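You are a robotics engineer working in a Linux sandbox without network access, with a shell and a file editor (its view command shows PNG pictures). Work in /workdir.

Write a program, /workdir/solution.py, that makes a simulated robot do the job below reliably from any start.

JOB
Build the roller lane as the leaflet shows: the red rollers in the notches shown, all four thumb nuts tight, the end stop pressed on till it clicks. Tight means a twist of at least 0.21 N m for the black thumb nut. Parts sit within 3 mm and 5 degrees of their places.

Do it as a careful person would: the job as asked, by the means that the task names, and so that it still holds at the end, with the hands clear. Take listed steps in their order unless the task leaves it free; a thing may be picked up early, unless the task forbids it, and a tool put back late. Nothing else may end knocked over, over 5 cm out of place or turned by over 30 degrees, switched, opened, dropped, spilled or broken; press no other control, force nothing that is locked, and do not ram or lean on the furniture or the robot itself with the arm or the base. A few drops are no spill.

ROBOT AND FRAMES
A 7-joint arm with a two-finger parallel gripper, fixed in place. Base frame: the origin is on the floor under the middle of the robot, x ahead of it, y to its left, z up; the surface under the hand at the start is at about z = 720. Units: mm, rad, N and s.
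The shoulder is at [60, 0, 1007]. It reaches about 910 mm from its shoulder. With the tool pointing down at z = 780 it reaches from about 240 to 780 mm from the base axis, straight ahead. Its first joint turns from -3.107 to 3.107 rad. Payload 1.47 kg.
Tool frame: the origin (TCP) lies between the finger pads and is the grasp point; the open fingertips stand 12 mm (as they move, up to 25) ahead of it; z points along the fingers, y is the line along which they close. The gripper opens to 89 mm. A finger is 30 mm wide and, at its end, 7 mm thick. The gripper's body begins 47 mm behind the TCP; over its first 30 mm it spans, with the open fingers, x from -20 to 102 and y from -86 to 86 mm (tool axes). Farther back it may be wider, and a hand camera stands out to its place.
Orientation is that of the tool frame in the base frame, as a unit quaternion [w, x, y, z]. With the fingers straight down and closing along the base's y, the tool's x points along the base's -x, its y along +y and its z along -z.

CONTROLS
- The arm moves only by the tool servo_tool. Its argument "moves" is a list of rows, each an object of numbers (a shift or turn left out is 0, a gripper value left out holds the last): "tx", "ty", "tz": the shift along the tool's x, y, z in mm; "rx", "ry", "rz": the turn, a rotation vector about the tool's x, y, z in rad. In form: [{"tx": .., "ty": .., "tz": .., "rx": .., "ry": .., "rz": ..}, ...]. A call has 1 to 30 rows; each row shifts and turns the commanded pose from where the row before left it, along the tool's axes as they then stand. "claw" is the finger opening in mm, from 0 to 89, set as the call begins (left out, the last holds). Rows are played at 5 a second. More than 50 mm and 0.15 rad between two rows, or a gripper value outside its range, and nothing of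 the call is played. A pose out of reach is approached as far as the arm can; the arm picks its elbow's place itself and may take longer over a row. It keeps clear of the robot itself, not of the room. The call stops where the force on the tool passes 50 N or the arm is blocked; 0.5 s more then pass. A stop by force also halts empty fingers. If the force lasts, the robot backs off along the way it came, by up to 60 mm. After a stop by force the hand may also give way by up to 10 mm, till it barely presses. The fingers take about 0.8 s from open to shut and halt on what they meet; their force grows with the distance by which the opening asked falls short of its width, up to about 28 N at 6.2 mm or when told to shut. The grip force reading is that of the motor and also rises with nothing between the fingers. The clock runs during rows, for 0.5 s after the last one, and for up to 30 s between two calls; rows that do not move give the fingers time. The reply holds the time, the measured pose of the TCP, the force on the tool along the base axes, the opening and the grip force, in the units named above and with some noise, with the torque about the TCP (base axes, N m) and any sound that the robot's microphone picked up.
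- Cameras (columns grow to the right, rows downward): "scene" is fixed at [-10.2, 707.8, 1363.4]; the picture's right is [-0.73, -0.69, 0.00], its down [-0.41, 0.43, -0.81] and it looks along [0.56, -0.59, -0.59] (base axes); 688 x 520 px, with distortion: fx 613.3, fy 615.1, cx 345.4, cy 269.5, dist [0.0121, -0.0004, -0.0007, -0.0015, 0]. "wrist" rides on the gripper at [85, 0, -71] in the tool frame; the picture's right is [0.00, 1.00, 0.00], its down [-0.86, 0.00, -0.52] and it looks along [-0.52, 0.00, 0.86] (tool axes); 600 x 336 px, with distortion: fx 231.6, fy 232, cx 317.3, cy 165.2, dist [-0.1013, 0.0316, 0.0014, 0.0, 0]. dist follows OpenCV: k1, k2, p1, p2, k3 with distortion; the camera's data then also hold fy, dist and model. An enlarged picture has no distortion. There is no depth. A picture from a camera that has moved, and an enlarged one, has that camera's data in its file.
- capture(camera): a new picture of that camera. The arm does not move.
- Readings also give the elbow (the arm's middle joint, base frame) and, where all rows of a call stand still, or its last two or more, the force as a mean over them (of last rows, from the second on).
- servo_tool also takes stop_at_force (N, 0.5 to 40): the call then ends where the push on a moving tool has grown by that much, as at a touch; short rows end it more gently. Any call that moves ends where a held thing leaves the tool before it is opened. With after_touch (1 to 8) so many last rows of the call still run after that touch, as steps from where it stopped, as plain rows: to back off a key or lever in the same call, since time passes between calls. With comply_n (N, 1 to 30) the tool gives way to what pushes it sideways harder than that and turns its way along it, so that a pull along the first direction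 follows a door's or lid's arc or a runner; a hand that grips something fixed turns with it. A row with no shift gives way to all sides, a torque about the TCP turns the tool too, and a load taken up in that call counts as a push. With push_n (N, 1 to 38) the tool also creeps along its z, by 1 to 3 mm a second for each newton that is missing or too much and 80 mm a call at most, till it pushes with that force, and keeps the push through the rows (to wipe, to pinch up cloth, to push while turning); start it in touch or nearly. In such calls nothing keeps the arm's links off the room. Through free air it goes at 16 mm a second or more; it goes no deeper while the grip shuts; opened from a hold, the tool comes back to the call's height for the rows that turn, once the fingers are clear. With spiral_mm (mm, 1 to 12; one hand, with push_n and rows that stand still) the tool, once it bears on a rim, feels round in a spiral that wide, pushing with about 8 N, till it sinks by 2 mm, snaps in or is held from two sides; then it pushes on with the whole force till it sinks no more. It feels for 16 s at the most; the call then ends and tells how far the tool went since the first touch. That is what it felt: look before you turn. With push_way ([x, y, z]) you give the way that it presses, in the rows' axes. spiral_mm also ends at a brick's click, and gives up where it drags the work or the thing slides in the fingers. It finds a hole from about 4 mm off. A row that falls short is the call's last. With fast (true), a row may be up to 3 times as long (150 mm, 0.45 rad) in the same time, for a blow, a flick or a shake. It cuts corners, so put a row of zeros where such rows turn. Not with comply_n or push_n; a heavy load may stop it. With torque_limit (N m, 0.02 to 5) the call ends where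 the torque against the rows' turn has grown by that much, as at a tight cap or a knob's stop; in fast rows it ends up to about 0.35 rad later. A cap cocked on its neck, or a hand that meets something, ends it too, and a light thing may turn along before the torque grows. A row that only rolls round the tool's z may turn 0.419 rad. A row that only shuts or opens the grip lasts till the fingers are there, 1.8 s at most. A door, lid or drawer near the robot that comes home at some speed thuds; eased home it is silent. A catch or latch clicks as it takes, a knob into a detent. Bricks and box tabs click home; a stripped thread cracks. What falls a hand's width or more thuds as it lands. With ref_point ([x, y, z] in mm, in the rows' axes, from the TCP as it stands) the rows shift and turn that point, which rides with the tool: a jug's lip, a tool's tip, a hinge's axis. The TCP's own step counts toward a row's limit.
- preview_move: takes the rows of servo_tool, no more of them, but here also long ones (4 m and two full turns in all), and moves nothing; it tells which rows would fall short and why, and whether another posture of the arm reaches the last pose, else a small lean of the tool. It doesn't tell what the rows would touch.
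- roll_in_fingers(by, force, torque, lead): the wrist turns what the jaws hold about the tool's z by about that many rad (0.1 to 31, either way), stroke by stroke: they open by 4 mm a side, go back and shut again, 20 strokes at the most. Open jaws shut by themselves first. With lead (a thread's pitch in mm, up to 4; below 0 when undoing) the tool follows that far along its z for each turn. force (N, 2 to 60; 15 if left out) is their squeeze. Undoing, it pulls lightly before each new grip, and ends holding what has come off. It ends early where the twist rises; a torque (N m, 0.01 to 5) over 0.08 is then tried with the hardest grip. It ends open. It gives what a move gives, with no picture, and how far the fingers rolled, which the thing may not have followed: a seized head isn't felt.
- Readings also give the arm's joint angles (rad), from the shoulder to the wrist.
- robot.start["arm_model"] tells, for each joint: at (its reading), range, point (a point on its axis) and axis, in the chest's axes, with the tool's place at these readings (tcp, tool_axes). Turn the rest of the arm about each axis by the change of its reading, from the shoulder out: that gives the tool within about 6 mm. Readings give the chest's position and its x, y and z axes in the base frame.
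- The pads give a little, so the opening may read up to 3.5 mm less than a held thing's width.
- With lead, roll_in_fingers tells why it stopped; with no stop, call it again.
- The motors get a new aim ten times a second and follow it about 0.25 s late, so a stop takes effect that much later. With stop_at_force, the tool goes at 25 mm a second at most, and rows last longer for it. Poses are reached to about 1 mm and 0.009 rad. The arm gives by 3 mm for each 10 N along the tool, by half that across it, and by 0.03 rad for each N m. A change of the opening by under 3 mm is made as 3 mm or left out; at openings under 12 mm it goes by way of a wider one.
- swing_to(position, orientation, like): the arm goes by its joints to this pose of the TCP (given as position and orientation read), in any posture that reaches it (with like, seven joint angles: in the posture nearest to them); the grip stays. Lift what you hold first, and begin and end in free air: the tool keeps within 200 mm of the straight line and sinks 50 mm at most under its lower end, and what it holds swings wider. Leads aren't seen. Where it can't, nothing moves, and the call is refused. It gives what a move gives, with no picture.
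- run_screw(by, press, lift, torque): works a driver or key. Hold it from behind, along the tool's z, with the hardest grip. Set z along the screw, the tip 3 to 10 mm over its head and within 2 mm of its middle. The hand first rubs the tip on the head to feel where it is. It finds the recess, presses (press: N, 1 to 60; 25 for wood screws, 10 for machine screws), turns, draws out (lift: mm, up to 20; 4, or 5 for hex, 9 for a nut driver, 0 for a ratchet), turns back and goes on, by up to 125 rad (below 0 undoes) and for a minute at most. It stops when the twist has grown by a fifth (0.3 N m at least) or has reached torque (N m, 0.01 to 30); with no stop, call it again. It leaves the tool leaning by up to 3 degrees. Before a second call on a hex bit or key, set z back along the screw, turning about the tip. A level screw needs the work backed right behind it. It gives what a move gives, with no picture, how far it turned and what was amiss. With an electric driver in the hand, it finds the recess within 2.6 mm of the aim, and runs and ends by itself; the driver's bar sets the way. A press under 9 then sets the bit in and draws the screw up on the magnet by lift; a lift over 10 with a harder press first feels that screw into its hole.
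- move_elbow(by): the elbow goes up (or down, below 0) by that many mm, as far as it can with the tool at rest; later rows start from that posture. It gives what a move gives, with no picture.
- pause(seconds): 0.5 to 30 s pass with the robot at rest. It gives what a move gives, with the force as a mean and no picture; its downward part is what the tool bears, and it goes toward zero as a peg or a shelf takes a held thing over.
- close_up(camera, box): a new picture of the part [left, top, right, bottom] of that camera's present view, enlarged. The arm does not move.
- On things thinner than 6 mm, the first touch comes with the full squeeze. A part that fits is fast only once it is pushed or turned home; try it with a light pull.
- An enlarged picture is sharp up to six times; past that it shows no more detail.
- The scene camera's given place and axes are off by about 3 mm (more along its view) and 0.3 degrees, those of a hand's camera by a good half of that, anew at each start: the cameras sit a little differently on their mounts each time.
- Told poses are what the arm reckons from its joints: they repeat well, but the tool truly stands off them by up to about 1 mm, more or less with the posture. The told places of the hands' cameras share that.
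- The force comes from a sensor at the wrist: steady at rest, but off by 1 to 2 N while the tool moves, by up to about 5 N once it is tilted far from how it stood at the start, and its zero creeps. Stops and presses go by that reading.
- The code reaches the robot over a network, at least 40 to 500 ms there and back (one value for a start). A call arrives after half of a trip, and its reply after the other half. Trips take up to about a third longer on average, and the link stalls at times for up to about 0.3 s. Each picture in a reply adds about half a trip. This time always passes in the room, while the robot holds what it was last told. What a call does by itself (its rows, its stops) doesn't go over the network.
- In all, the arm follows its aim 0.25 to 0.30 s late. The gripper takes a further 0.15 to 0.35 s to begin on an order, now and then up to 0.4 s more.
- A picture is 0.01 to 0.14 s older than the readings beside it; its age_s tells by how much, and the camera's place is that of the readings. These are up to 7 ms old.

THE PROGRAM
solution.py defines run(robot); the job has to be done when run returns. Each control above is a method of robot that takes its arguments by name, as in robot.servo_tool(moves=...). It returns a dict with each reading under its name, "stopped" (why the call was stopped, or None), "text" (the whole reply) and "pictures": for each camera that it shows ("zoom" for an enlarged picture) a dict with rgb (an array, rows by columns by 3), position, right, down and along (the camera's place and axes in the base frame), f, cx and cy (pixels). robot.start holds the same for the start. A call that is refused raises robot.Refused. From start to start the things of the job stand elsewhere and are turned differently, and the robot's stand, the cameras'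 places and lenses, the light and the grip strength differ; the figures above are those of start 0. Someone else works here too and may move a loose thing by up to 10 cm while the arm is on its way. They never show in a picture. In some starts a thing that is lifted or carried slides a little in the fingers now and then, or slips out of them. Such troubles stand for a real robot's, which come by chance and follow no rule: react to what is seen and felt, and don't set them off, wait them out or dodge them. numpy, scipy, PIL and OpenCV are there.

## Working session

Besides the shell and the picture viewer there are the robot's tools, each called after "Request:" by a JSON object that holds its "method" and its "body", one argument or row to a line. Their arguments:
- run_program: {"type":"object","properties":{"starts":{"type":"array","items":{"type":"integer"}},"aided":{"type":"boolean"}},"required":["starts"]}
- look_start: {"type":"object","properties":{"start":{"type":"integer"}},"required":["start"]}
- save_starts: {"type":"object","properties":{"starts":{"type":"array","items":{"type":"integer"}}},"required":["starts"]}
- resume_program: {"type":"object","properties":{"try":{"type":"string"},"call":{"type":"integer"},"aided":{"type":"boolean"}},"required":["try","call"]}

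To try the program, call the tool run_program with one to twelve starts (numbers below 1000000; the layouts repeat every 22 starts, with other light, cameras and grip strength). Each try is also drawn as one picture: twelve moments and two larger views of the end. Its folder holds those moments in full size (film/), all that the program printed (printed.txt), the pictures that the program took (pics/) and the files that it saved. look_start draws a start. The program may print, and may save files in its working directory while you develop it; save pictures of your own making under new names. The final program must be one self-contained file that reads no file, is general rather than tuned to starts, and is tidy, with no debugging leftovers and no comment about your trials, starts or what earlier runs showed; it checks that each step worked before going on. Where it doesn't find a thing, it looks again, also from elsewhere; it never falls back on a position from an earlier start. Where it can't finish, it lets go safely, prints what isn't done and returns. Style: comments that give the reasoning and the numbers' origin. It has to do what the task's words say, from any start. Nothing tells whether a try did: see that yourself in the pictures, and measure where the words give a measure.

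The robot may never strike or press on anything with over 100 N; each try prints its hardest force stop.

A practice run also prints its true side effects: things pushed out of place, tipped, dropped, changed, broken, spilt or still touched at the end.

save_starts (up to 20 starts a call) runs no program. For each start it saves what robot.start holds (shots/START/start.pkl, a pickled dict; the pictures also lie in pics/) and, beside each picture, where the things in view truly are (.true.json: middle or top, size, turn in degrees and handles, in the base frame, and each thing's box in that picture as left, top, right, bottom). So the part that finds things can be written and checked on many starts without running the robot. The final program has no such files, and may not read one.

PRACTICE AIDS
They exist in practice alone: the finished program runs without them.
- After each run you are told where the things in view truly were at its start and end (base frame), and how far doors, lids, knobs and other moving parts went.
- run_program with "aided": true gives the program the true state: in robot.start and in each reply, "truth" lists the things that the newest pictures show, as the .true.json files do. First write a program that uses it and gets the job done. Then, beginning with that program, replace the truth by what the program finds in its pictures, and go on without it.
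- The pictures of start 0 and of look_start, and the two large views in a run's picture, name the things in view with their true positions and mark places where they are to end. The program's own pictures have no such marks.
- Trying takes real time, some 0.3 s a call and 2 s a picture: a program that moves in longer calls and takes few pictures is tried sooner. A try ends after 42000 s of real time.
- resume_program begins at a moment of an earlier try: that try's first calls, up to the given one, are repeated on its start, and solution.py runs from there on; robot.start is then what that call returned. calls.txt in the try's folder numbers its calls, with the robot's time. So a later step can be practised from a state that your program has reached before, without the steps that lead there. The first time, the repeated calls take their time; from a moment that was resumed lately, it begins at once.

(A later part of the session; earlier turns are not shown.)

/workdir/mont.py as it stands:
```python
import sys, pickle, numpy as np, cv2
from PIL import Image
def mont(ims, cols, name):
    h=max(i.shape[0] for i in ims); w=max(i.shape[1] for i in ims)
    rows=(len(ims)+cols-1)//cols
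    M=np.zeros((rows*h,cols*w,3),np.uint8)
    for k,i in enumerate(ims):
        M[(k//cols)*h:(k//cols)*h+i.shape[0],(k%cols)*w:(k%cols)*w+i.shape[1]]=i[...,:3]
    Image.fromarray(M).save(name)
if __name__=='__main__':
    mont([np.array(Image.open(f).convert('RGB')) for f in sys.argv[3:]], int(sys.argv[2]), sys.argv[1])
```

Request:
{"method": "run_program", "body": {
  "starts": [12,13,14,15,16,17,18,19,20,21],
  "aided": false
}}

```text
start 12: the program ran to its end; ended at 1645 s after 774 calls; force stops 0; side effects: none; picture: runs/039_start12/film.png
truly, at the start (base frame, mm): notched rail middle [459.0, 70.0, 740.0], turned -90.0 degrees; yellow guide middle [377.0, 70.0, 734.0], turned -90.0 degrees; notched rail middle [418.0, 70.0, 740.0], turned -90.0 degrees; yellow guide middle [337.0, 70.0, 734.0], turned -90.0 degrees; white roller middle [461.0, 410.0, 738.0], turned -90.0 degrees; red brake roller middle [513.0, -270.0, 738.0], turned -90.0 degrees; white roller middle [357.0, 410.0, 738.0], turned -90.0 degrees; white roller middle [409.0, -270.0, 738.0], turned -90.0 degrees; red brake roller middle [513.0, 410.0, 738.0], turned -90.0 degrees; white roller middle [746.0, -342.0, 732.0], turned 88.0 degrees; white roller middle [409.0, 410.0, 738.0], turned -90.0 degrees; white roller middle [461.0, -270.0, 738.0], turned -90.0 degrees; white roller middle [565.0, 410.0, 738.0], turned -90.0 degrees; white roller middle [357.0, -270.0, 738.0], turned -90.0 degrees; black thumb nut middle [674.0, 375.0, 728.0], turned 175.0 degrees; black thumb nut middle [614.0, 331.0, 734.0], turned 68.0 degrees
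truly, at the end (base frame, mm): notched rail middle [645.0, 71.0, 746.0], turned -90.0 degrees; yellow guide middle [377.0, 70.0, 734.0], turned -90.0 degrees; notched rail middle [503.0, 71.0, 746.0], turned -90.0 degrees; yellow guide middle [337.0, 70.0, 734.0], turned -90.0 degrees; white roller middle [573.0, 242.0, 751.0], turned -180.0 degrees; red brake roller middle [574.0, 90.0, 751.0], turned 0.0 degrees; white roller middle [573.0, 128.0, 751.0], turned -180.0 degrees; white roller middle [573.0, 14.0, 751.0], turned 0.0 degrees; red brake roller middle [574.0, 204.0, 751.0], turned -180.0 degrees; white roller middle [746.0, -342.0, 732.0], turned 88.0 degrees; white roller middle [574.0, 166.0, 751.0], turned -180.0 degrees; white roller middle [573.0, 52.0, 751.0], turned 0.0 degrees; white roller middle [575.0, -62.0, 751.0], turned -180.0 degrees; white roller middle [572.0, -24.0, 751.0], turned 0.0 degrees; black thumb nut middle [674.0, 375.0, 728.0], turned 175.0 degrees; black thumb nut middle [614.0, 331.0, 734.0], turned 68.0 degrees
white roller: it slipped out of the fingers
white roller: the hand had no room to grip it
white roller: the hand had no room to grip it
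white roller: none is to be seen
white roller: the hand had no room to grip it
white roller: none is to be seen
white roller: the hand had no room to grip it
white roller: the hand had no room to grip it
white roller: none is to be seen
white roller: the hand had no room to grip it
white roller: the hand had no room to grip it
Gave up at: white roller. Not built: white roller, yellow guide, yellow guide, thumb nut, thumb nut, thumb nut, thumb nut, end stop.

start 13: the program ran to its end; ended at 2417 s after 1064 calls; force stops 0; side effects: none; picture: runs/039_start13/film.png
truly, at the start (base frame, mm): notched rail middle [509.0, -130.0, 740.0], turned -90.0 degrees; yellow guide middle [427.0, -130.0, 734.0], turned -90.0 degrees; notched rail middle [468.0, -130.0, 740.0], turned -90.0 degrees; yellow guide middle [387.0, -130.0, 734.0], turned -90.0 degrees; white roller middle [563.0, 209.0, 738.0], turned -90.0 degrees; red brake roller middle [563.0, -470.0, 738.0], turned -90.0 degrees; white roller middle [348.0, 190.0, 732.0], turned -86.0 degrees; white roller middle [459.0, -470.0, 738.0], turned -90.0 degrees; red brake roller middle [652.0, 341.0, 732.0], turned 12.0 degrees; white roller middle [615.0, -470.0, 738.0], turned -90.0 degrees; white roller middle [459.0, 210.0, 738.0], turned -90.0 degrees; white roller middle [511.0, -470.0, 738.0], turned -90.0 degrees; white roller middle [615.0, 210.0, 738.0], turned -90.0 degrees; white roller middle [407.0, -470.0, 738.0], turned -90.0 degrees; black thumb nut middle [677.0, 142.0, 734.0], turned -90.0 degrees; black thumb nut middle [686.0, 212.0, 734.0], turned 144.0 degrees
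truly, at the end (base frame, mm): notched rail middle [695.0, -130.0, 746.0], turned -90.0 degrees; yellow guide middle [695.0, -130.0, 768.0], turned -90.0 degrees; notched rail middle [553.0, -130.0, 746.0], turned -90.0 degrees; yellow guide middle [553.0, -130.0, 768.0], turned -90.0 degrees; white roller middle [624.0, -34.0, 751.0], turned 180.0 degrees; red brake roller middle [623.0, -110.0, 751.0], turned 0.0 degrees; white roller middle [624.0, -302.0, 751.0], turned 180.0 degrees; white roller middle [624.0, -224.0, 751.0], turned 0.0 degrees; red brake roller middle [624.0, 4.0, 751.0], turned 0.0 degrees; white roller middle [623.0, -149.0, 751.0], turned 0.0 degrees; white roller middle [624.0, -72.0, 751.0], turned 180.0 degrees; white roller middle [624.0, -186.0, 751.0], turned 0.0 degrees; white roller middle [624.0, 41.0, 751.0], turned 180.0 degrees; white roller middle [623.0, -262.0, 751.0], turned 0.0 degrees; black thumb nut middle [553.0, 75.0, 784.0], turned -102.0 degrees; black thumb nut middle [695.0, 75.0, 784.0], turned 64.0 degrees
yellow guide: it slipped out of the fingers
yellow guide: it does not go in
thumb nut: it is no longer where it was
thumb nut: there is no clear way for the hand
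The lane is built.

start 14: the program ran to its end; ended at 2100 s after 845 calls; force stops 0; side effects: none; picture: runs/039_start14/film.png
truly, at the start (base frame, mm): notched rail middle [409.0, 20.0, 740.0], turned -90.0 degrees; yellow guide middle [327.0, 20.0, 734.0], turned -90.0 degrees; notched rail middle [368.0, 20.0, 740.0], turned -90.0 degrees; yellow guide middle [287.0, 20.0, 734.0], turned -90.0 degrees; white roller middle [411.0, 360.0, 738.0], turned -90.0 degrees; red brake roller middle [463.0, -320.0, 738.0], turned -90.0 degrees; white roller middle [477.0, 487.0, 732.0], turned 171.0 degrees; white roller middle [359.0, -320.0, 738.0], turned -90.0 degrees; red brake roller middle [463.0, 360.0, 738.0], turned -90.0 degrees; white roller middle [561.0, -400.0, 738.0], turned -109.0 degrees; white roller middle [359.0, 360.0, 738.0], turned -90.0 degrees; white roller middle [411.0, -320.0, 738.0], turned -90.0 degrees; white roller middle [515.0, 360.0, 738.0], turned -90.0 degrees; white roller middle [307.0, -320.0, 738.0], turned -90.0 degrees; black thumb nut middle [577.0, 292.0, 734.0], turned -90.0 degrees; black thumb nut middle [605.0, 358.0, 734.0], turned 38.0 degrees
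truly, at the end (base frame, mm): notched rail middle [594.0, 19.0, 746.0], turned -90.0 degrees; yellow guide middle [595.0, 19.0, 768.0], turned -90.0 degrees; notched rail middle [453.0, 19.0, 746.0], turned -90.0 degrees; yellow guide middle [452.0, 20.0, 768.0], turned -90.0 degrees; white roller middle [524.0, 115.0, 751.0], turned 180.0 degrees; red brake roller middle [524.0, 38.0, 751.0], turned 0.0 degrees; white roller middle [523.0, -153.0, 751.0], turned 180.0 degrees; white roller middle [523.0, 0.0, 751.0], turned 0.0 degrees; red brake roller middle [524.0, 152.0, 751.0], turned 180.0 degrees; white roller middle [523.0, -114.0, 751.0], turned 0.0 degrees; white roller middle [525.0, 77.0, 751.0], turned 180.0 degrees; white roller middle [523.0, -38.0, 751.0], turned 0.0 degrees; white roller middle [525.0, 189.0, 751.0], turned 180.0 degrees; white roller middle [523.0, -75.0, 751.0], turned 0.0 degrees; black thumb nut middle [453.0, 225.0, 784.0], turned -144.0 degrees; black thumb nut middle [595.0, 224.0, 784.0], turned -30.0 degrees
notched rail: it slipped out of the fingers
end stop: it slipped out of the fingers
The lane is built.

start 15: the program ran to its end; ended at 1916 s after 803 calls; force stops 0; side effects: none; picture: runs/039_start15/film.png
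truly, at the start (base frame, mm): notched rail middle [509.0, -130.0, 740.0], turned -90.0 degrees; yellow guide middle [427.0, -130.0, 734.0], turned -90.0 degrees; notched rail middle [468.0, -130.0, 740.0], turned -90.0 degrees; yellow guide middle [387.0, -130.0, 734.0], turned -90.0 degrees; white roller middle [511.0, 210.0, 738.0], turned -90.0 degrees; red brake roller middle [565.0, -522.0, 738.0], turned 99.0 degrees; white roller middle [407.0, 210.0, 738.0], turned -90.0 degrees; white roller middle [459.0, -470.0, 738.0], turned -90.0 degrees; red brake roller middle [563.0, 210.0, 738.0], turned -90.0 degrees; white roller middle [615.0, -470.0, 738.0], turned -90.0 degrees; white roller middle [459.0, 210.0, 738.0], turned -90.0 degrees; white roller middle [511.0, -470.0, 738.0], turned -90.0 degrees; white roller middle [615.0, 210.0, 738.0], turned -90.0 degrees; white roller middle [407.0, -470.0, 738.0], turned -90.0 degrees; black thumb nut middle [697.0, 136.0, 734.0], turned -84.0 degrees; black thumb nut middle [677.0, 202.0, 734.0], turned -90.0 degrees
truly, at the end (base frame, mm): notched rail middle [695.0, -130.0, 746.0], turned -90.0 degrees; yellow guide middle [694.0, -130.0, 768.0], turned -90.0 degrees; notched rail middle [552.0, -130.0, 746.0], turned -90.0 degrees; yellow guide middle [552.0, -130.0, 768.0], turned -90.0 degrees; white roller middle [623.0, -35.0, 751.0], turned 180.0 degrees; red brake roller middle [623.0, -111.0, 751.0], turned 180.0 degrees; white roller middle [623.0, -302.0, 751.0], turned 180.0 degrees; white roller middle [624.0, -187.0, 751.0], turned 0.0 degrees; red brake roller middle [622.0, 2.0, 751.0], turned 180.0 degrees; white roller middle [623.0, -149.0, 751.0], turned 0.0 degrees; white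 roller middle [623.0, -74.0, 751.0], turned 180.0 degrees; white roller middle [624.0, -225.0, 751.0], turned 0.0 degrees; white roller middle [625.0, 41.0, 751.0], turned 180.0 degrees; white roller middle [623.0, -263.0, 751.0], turned 0.0 degrees; black thumb nut middle [553.0, 75.0, 784.0], turned -114.0 degrees; black thumb nut middle [695.0, 75.0, 784.0], turned -134.0 degrees
thumb nut: the fingers missed it
The lane is built.

start 16: the program ran to its end; ended at 1930 s after 764 calls; force stops 0; side effects: none; picture: runs/039_start16/film.png
truly, at the start (base frame, mm): notched rail middle [500.0, -55.0, 740.0], turned 91.0 degrees; yellow guide middle [427.0, -30.0, 734.0], turned -90.0 degrees; notched rail middle [468.0, -30.0, 740.0], turned -90.0 degrees; yellow guide middle [387.0, -30.0, 734.0], turned -90.0 degrees; white roller middle [511.0, 310.0, 738.0], turned -90.0 degrees; red brake roller middle [563.0, -370.0, 738.0], turned -90.0 degrees; white roller middle [407.0, 310.0, 738.0], turned -90.0 degrees; white roller middle [459.0, -370.0, 738.0], turned -90.0 degrees; red brake roller middle [563.0, 310.0, 738.0], turned -90.0 degrees; white roller middle [615.0, -370.0, 738.0], turned -90.0 degrees; white roller middle [459.0, 310.0, 738.0], turned -90.0 degrees; white roller middle [511.0, -370.0, 738.0], turned -90.0 degrees; white roller middle [615.0, 310.0, 738.0], turned -90.0 degrees; white roller middle [407.0, -370.0, 738.0], turned -90.0 degrees; black thumb nut middle [677.0, 242.0, 734.0], turned -90.0 degrees; black thumb nut middle [677.0, 302.0, 734.0], turned -90.0 degrees
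truly, at the end (base frame, mm): notched rail middle [694.0, -29.0, 746.0], turned 90.0 degrees; yellow guide middle [694.0, -30.0, 768.0], turned -90.0 degrees; notched rail middle [552.0, -30.0, 746.0], turned -90.0 degrees; yellow guide middle [552.0, -30.0, 768.0], turned -90.0 degrees; white roller middle [622.0, 141.0, 751.0], turned -180.0 degrees; red brake roller middle [624.0, -10.0, 751.0], turned 0.0 degrees; white roller middle [624.0, -162.0, 751.0], turned -180.0 degrees; white roller middle [624.0, -48.0, 751.0], turned 0.0 degrees; red brake roller middle [623.0, 104.0, 751.0], turned -180.0 degrees; white roller middle [623.0, -124.0, 751.0], turned 0.0 degrees; white roller middle [623.0, 66.0, 751.0], turned -180.0 degrees; white roller middle [623.0, 27.0, 751.0], turned 0.0 degrees; white roller middle [623.0, -201.0, 751.0], turned -180.0 degrees; white roller middle [623.0, -86.0, 751.0], turned 0.0 degrees; black thumb nut middle [551.0, 175.0, 784.0], turned -127.0 degrees; black thumb nut middle [693.0, 175.0, 784.0], turned -163.0 degrees
notched rail: the fingers met something
thumb nut: the fingers missed it
The lane is built.

start 17: the program ran to its end; ended at 2032 s after 755 calls; force stops 0; side effects: none; picture: runs/039_start17/film.png
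truly, at the start (base frame, mm): notched rail middle [409.0, 20.0, 740.0], turned -90.0 degrees; yellow guide middle [327.0, 20.0, 734.0], turned -90.0 degrees; notched rail middle [368.0, 20.0, 740.0], turned -90.0 degrees; yellow guide middle [287.0, 20.0, 734.0], turned -90.0 degrees; white roller middle [411.0, 360.0, 738.0], turned -90.0 degrees; red brake roller middle [463.0, -320.0, 738.0], turned -90.0 degrees; white roller middle [530.0, 501.0, 732.0], turned -169.0 degrees; white roller middle [359.0, -320.0, 738.0], turned -90.0 degrees; red brake roller middle [463.0, 360.0, 738.0], turned -90.0 degrees; white roller middle [515.0, -320.0, 738.0], turned -90.0 degrees; white roller middle [359.0, 360.0, 738.0], turned -90.0 degrees; white roller middle [411.0, -320.0, 738.0], turned -90.0 degrees; white roller middle [515.0, 360.0, 738.0], turned -90.0 degrees; white roller middle [307.0, -320.0, 738.0], turned -90.0 degrees; black thumb nut middle [594.0, 291.0, 734.0], turned 171.0 degrees; black thumb nut middle [624.0, 355.0, 728.0], turned 6.0 degrees
truly, at the end (base frame, mm): notched rail middle [594.0, 21.0, 746.0], turned -90.0 degrees; yellow guide middle [594.0, 20.0, 768.0], turned -90.0 degrees; notched rail middle [452.0, 21.0, 746.0], turned -90.0 degrees; yellow guide middle [452.0, 21.0, 768.0], turned -90.0 degrees; white roller middle [524.0, 77.0, 751.0], turned 180.0 degrees; red brake roller middle [524.0, 40.0, 751.0], turned 0.0 degrees; white roller middle [523.0, -150.0, 751.0], turned 180.0 degrees; white roller middle [524.0, -74.0, 751.0], turned 0.0 degrees; red brake roller middle [524.0, 154.0, 751.0], turned 180.0 degrees; white roller middle [524.0, 116.0, 751.0], turned 0.0 degrees; white roller middle [524.0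, 2.0, 751.0], turned 180.0 degrees; white roller middle [523.0, -36.0, 751.0], turned 0.0 degrees; white roller middle [525.0, 192.0, 751.0], turned 180.0 degrees; white roller middle [522.0, -112.0, 751.0], turned 0.0 degrees; black thumb nut middle [453.0, 225.0, 784.0], turned 148.0 degrees; black thumb nut middle [595.0, 225.0, 784.0], turned -52.0 degrees
The lane is built.

start 18: the program ran to its end; ended at 2077 s after 844 calls; force stops 0; side effects: none; picture: runs/039_start18/film.png
truly, at the start (base frame, mm): notched rail middle [459.0, 70.0, 740.0], turned -90.0 degrees; yellow guide middle [377.0, 70.0, 734.0], turned -90.0 degrees; notched rail middle [418.0, 70.0, 740.0], turned -90.0 degrees; yellow guide middle [337.0, 70.0, 734.0], turned -90.0 degrees; white roller middle [461.0, 410.0, 738.0], turned -90.0 degrees; red brake roller middle [513.0, -270.0, 738.0], turned -90.0 degrees; white roller middle [357.0, 410.0, 738.0], turned -90.0 degrees; white roller middle [409.0, -270.0, 738.0], turned -90.0 degrees; red brake roller middle [565.0, 562.0, 732.0], turned -5.0 degrees; white roller middle [565.0, -287.0, 738.0], turned 90.0 degrees; white roller middle [409.0, 410.0, 738.0], turned -90.0 degrees; white roller middle [461.0, -270.0, 738.0], turned -90.0 degrees; white roller middle [565.0, 410.0, 738.0], turned -90.0 degrees; white roller middle [357.0, -270.0, 738.0], turned -90.0 degrees; black thumb nut middle [658.0, 332.0, 734.0], turned -160.0 degrees; black thumb nut middle [673.0, 393.0, 731.0], turned 16.0 degrees
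truly, at the end (base frame, mm): notched rail middle [646.0, 70.0, 746.0], turned -90.0 degrees; yellow guide middle [646.0, 71.0, 768.0], turned -90.0 degrees; notched rail middle [504.0, 70.0, 746.0], turned -90.0 degrees; yellow guide middle [504.0, 70.0, 768.0], turned -90.0 degrees; white roller middle [575.0, -62.0, 751.0], turned 180.0 degrees; red brake roller middle [573.0, 89.0, 751.0], turned 0.0 degrees; white roller middle [575.0, -101.0, 751.0], turned 180.0 degrees; white roller middle [574.0, -24.0, 751.0], turned 0.0 degrees; red brake roller middle [574.0, 204.0, 751.0], turned 0.0 degrees; white roller middle [574.0, 128.0, 751.0], turned 180.0 degrees; white roller middle [574.0, 166.0, 751.0], turned 180.0 degrees; white roller middle [574.0, 14.0, 751.0], turned 0.0 degrees; white roller middle [574.0, 242.0, 751.0], turned 180.0 degrees; white roller middle [574.0, 51.0, 751.0], turned 0.0 degrees; black thumb nut middle [504.0, 275.0, 784.0], turned -175.0 degrees; black thumb nut middle [646.0, 275.0, 784.0], turned -27.0 degrees
The lane is built.

start 19: the program ran to its end; ended at 1974 s after 859 calls; force stops 0; side effects: none; picture: runs/039_start19/film.png
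truly, at the start (base frame, mm): notched rail middle [559.0, -30.0, 740.0], turned -90.0 degrees; yellow guide middle [477.0, -30.0, 734.0], turned -90.0 degrees; notched rail middle [518.0, -30.0, 740.0], turned -90.0 degrees; yellow guide middle [437.0, -30.0, 734.0], turned -90.0 degrees; white roller middle [561.0, 310.0, 738.0], turned -90.0 degrees; red brake roller middle [613.0, -370.0, 738.0], turned -90.0 degrees; white roller middle [457.0, 310.0, 738.0], turned -90.0 degrees; white roller middle [509.0, -370.0, 738.0], turned -90.0 degrees; red brake roller middle [613.0, 310.0, 738.0], turned -90.0 degrees; white roller middle [665.0, -370.0, 738.0], turned -90.0 degrees; white roller middle [582.0, 430.0, 732.0], turned 173.0 degrees; white roller middle [561.0, -370.0, 738.0], turned -90.0 degrees; white roller middle [665.0, 310.0, 738.0], turned -90.0 degrees; white roller middle [457.0, -370.0, 738.0], turned -90.0 degrees; black thumb nut middle [727.0, 242.0, 734.0], turned -90.0 degrees; black thumb nut middle [775.0, 268.0, 728.0], turned 159.0 degrees
truly, at the end (base frame, mm): notched rail middle [744.0, -31.0, 746.0], turned -90.0 degrees; yellow guide middle [745.0, -31.0, 768.0], turned -90.0 degrees; notched rail middle [602.0, -31.0, 746.0], turned -90.0 degrees; yellow guide middle [603.0, -31.0, 768.0], turned -90.0 degrees; white roller middle [673.0, -163.0, 751.0], turned -180.0 degrees; red brake roller middle [674.0, -11.0, 751.0], turned 0.0 degrees; white roller middle [674.0, 26.0, 751.0], turned -180.0 degrees; white roller middle [672.0, -87.0, 751.0], turned 0.0 degrees; red brake roller middle [674.0, 103.0, 751.0], turned 180.0 degrees; white roller middle [673.0, 65.0, 751.0], turned 0.0 degrees; white roller middle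 [672.0, -201.0, 751.0], turned -180.0 degrees; white roller middle [674.0, -49.0, 751.0], turned 0.0 degrees; white roller middle [674.0, 140.0, 751.0], turned 180.0 degrees; white roller middle [674.0, -125.0, 751.0], turned 0.0 degrees; black thumb nut middle [603.0, 175.0, 784.0], turned -132.0 degrees; black thumb nut middle [775.0, 268.0, 728.0], turned 160.0 degrees
thumb nut: there is no clear way for the hand
thumb nut: there is no clear way for the hand
thumb nut: there is no clear way for the hand
thumb nut: there is no clear way for the hand
thumb nut: there is no clear way for the hand
thumb nut: there is no clear way for the hand
thumb nut: there is no clear way for the hand
thumb nut: there is no clear way for the hand
thumb nut: there is no clear way for the hand
thumb nut: there is no clear way for the hand
Gave up at: thumb nut. Not built: thumb nut, thumb nut, end stop.

start 20: the program ran to its end; ended at 3053 s after 1241 calls; force stops 0; side effects: none; picture: runs/039_start20/film.png
truly, at the start (base frame, mm): notched rail middle [409.0, -30.0, 740.0], turned -90.0 degrees; yellow guide middle [327.0, -30.0, 734.0], turned -90.0 degrees; notched rail middle [368.0, -30.0, 740.0], turned -90.0 degrees; yellow guide middle [287.0, -30.0, 734.0], turned -90.0 degrees; white roller middle [493.0, 442.0, 732.0], turned 177.0 degrees; red brake roller middle [463.0, -370.0, 738.0], turned -90.0 degrees; white roller middle [307.0, 310.0, 738.0], turned -90.0 degrees; white roller middle [359.0, -370.0, 738.0], turned -90.0 degrees; red brake roller middle [463.0, 310.0, 738.0], turned -90.0 degrees; white roller middle [569.0, -429.0, 738.0], turned 13.0 degrees; white roller middle [359.0, 310.0, 738.0], turned -90.0 degrees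; white roller middle [411.0, -370.0, 738.0], turned -90.0 degrees; white roller middle [515.0, 310.0, 738.0], turned -90.0 degrees; white roller middle [307.0, -370.0, 738.0], turned -90.0 degrees; black thumb nut middle [577.0, 242.0, 734.0], turned -90.0 degrees; black thumb nut middle [597.0, 312.0, 734.0], turned 65.0 degrees
truly, at the end (base frame, mm): notched rail middle [594.0, -29.0, 746.0], turned -90.0 degrees; yellow guide middle [594.0, -31.0, 768.0], turned -90.0 degrees; notched rail middle [452.0, -30.0, 746.0], turned -90.0 degrees; yellow guide middle [452.0, -30.0, 768.0], turned -90.0 degrees; white roller middle [524.0, -201.0, 751.0], turned -180.0 degrees; red brake roller middle [525.0, -10.0, 751.0], turned 0.0 degrees; white roller middle [523.0, 28.0, 751.0], turned -180.0 degrees; white roller middle [524.0, -162.0, 751.0], turned 0.0 degrees; red brake roller middle [523.0, 104.0, 751.0], turned -180.0 degrees; white roller middle [523.0, -48.0, 751.0], turned 0.0 degrees; white roller middle [523.0, 66.0, 751.0], turned -180.0 degrees; white roller middle [524.0, -86.0, 751.0], turned 0.0 degrees; white roller middle [523.0, 142.0, 751.0], turned -180.0 degrees; white roller middle [523.0, -124.0, 751.0], turned 0.0 degrees; black thumb nut middle [451.0, 175.0, 784.0], turned -146.0 degrees; black thumb nut middle [593.0, 175.0, 784.0], turned 44.0 degrees
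getting ready: the leaflet could not be read
getting ready: the leaflet could not be read
getting ready: the leaflet could not be read
getting ready: the leaflet could not be read
getting ready: the leaflet could not be read
getting ready: the leaflet could not be read
getting ready: the leaflet could not be read
getting ready: the leaflet could not be read
getting ready: the leaflet could not be read
end stop: none is to be seen
end stop: none is to be seen
end stop: none is to be seen
end stop: none is to be seen
end stop: none is to be seen
end stop: none is to be seen
end stop: none is to be seen
end stop: none is to be seen
end stop: none is to be seen
end stop: none is to be seen
Gave up at: end stop. Not built: end stop.

start 21: the program ran to its end; ended at 2023 s after 761 calls; force stops 0; side effects: none; picture: runs/039_start21/film.png
truly, at the start (base frame, mm): notched rail middle [509.0, -30.0, 740.0], turned -90.0 degrees; yellow guide middle [427.0, -30.0, 734.0], turned -90.0 degrees; notched rail middle [468.0, -30.0, 740.0], turned -90.0 degrees; yellow guide middle [387.0, -30.0, 734.0], turned -90.0 degrees; white roller middle [511.0, 310.0, 738.0], turned -90.0 degrees; red brake roller middle [563.0, -370.0, 738.0], turned -90.0 degrees; white roller middle [407.0, 310.0, 738.0], turned -90.0 degrees; white roller middle [459.0, -370.0, 738.0], turned -90.0 degrees; red brake roller middle [563.0, 310.0, 738.0], turned -90.0 degrees; white roller middle [686.0, -446.0, 738.0], turned -160.0 degrees; white roller middle [459.0, 310.0, 738.0], turned -90.0 degrees; white roller middle [511.0, -370.0, 738.0], turned -90.0 degrees; white roller middle [615.0, 310.0, 738.0], turned -90.0 degrees; white roller middle [380.0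, -446.0, 738.0], turned 95.0 degrees; black thumb nut middle [712.0, 275.0, 734.0], turned -90.0 degrees; black thumb nut middle [683.0, 317.0, 734.0], turned 2.0 degrees
truly, at the end (base frame, mm): notched rail middle [695.0, -31.0, 746.0], turned -90.0 degrees; yellow guide middle [695.0, -32.0, 768.0], turned -90.0 degrees; notched rail middle [553.0, -31.0, 746.0], turned -90.0 degrees; yellow guide middle [552.0, -31.0, 768.0], turned -90.0 degrees; white roller middle [624.0, 64.0, 751.0], turned -180.0 degrees; red brake roller middle [625.0, -12.0, 751.0], turned 0.0 degrees; white roller middle [622.0, -165.0, 751.0], turned -180.0 degrees; white roller middle [624.0, -88.0, 751.0], turned 0.0 degrees; red brake roller middle [625.0, 102.0, 751.0], turned -180.0 degrees; white roller middle [624.0, -50.0, 751.0], turned -180.0 degrees; white roller middle [624.0, 25.0, 751.0], turned -180.0 degrees; white roller middle [624.0, -127.0, 751.0], turned 0.0 degrees; white roller middle [624.0, 140.0, 751.0], turned -180.0 degrees; white roller middle [623.0, -203.0, 751.0], turned 180.0 degrees; black thumb nut middle [553.0, 174.0, 784.0], turned -128.0 degrees; black thumb nut middle [695.0, 174.0, 784.0], turned -71.0 degrees
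The lane is built.
```

```bash
cd /workdir && ls runs/039_start12 runs/039_start12/film && ls runs/039_start12/pics | wc -l && cat ends.py show.py resume.py | head -120
```

```text
runs/039_start12:
calls.txt
film
film.png
pics
printed.txt
solution.py

runs/039_start12/film:
00_0s.png
01_33s.png
02_114s.png
03_164s.png
04_232s.png
05_329s.png
06_511s.png
07_747s.png
08_954s.png
09_1145s.png
10_1432s.png
11_1645s.png
578
"""python3 ends.py RUN starts... : the end views"""
import sys, numpy as np
from PIL import Image
from mont import mont
import cv2
ims=[]
for s in sys.argv[2:]:
    im=np.array(Image.open('runs/%s_start%s/film.png'%(sys.argv[1],s)).convert('RGB'))[600:,:].copy()
    cv2.putText(im,s,(3,20),0,0.7,(0,255,0),2); ims.append(im)
mont(ims,1 if len(ims)<4 else 2,'v/ends.png')
"""python3 show.py dir out cols scale idx... : views with their last fit"""
from off import *
def unpack(f):
    kind,p,q,built=f[:4]
    if kind=='lane':
        L=Lane(p); L.built=[Part(k,w) for k,w in built]; return L
    return Part(kind,p)
if __name__=='__main__':
    d,out,cols,scale=sys.argv[1],sys.argv[2],int(sys.argv[3]),float(sys.argv[4])
    V,cam=load(d,use_error=True)
    ims=[]
    for a in sys.argv[5:]:
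        plain=a.endswith('p'); i=int(a.rstrip('p')); v=V[i]
        fits=v.entry['fits']
        items=[] if plain else [unpack(f) for f in {f[0]:f for f in fits}.values()]
        im=draw(v,items,scale)
        cv2.putText(im,'%d %s'%(i,v.entry['tag'][:40]),(3,12),0,0.4,(0,255,0),1)
        ims.append(im)
    mont(ims,cols,'v/'+out+'.png')
"""python3 resume.py dir call [extra dev file] : builds solution.py that goes on from a saved state"""
import sys,pickle,subprocess
d,call=sys.argv[1],int(sys.argv[2])
S=pickle.load(open(d+'/states.pkl','rb'))[call]
open('dev_resume.py','w').write('''
STATE = %r
CALLS[0] = %d
def _init(self, robot):
    self.__dict__.update(thaw(STATE).__dict__)
    self.arm.robot = robot; CUR['arm'] = self.arm
    self.arm.__dict__.setdefault('snapped', False)
    self.arm.note(robot.pause(seconds=0.5))
    for k, v in DEFAULTS.items(): self.__dict__.setdefault(k, v)
Builder.__init__ = _init
DEFAULTS = {'failed': [], 'doubtful': [], 'surveys': 1}
Builder.prepare = lambda self: self.todo
if STATE['d'].get('in_recover'):
    def _prep(self):
        self.recover(); return self.todo
    Builder.prepare = _prep
''' % (S,call))
subprocess.run(['python3','build.py','dev_log.py','dev_resume.py']+sys.argv[3:])
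```

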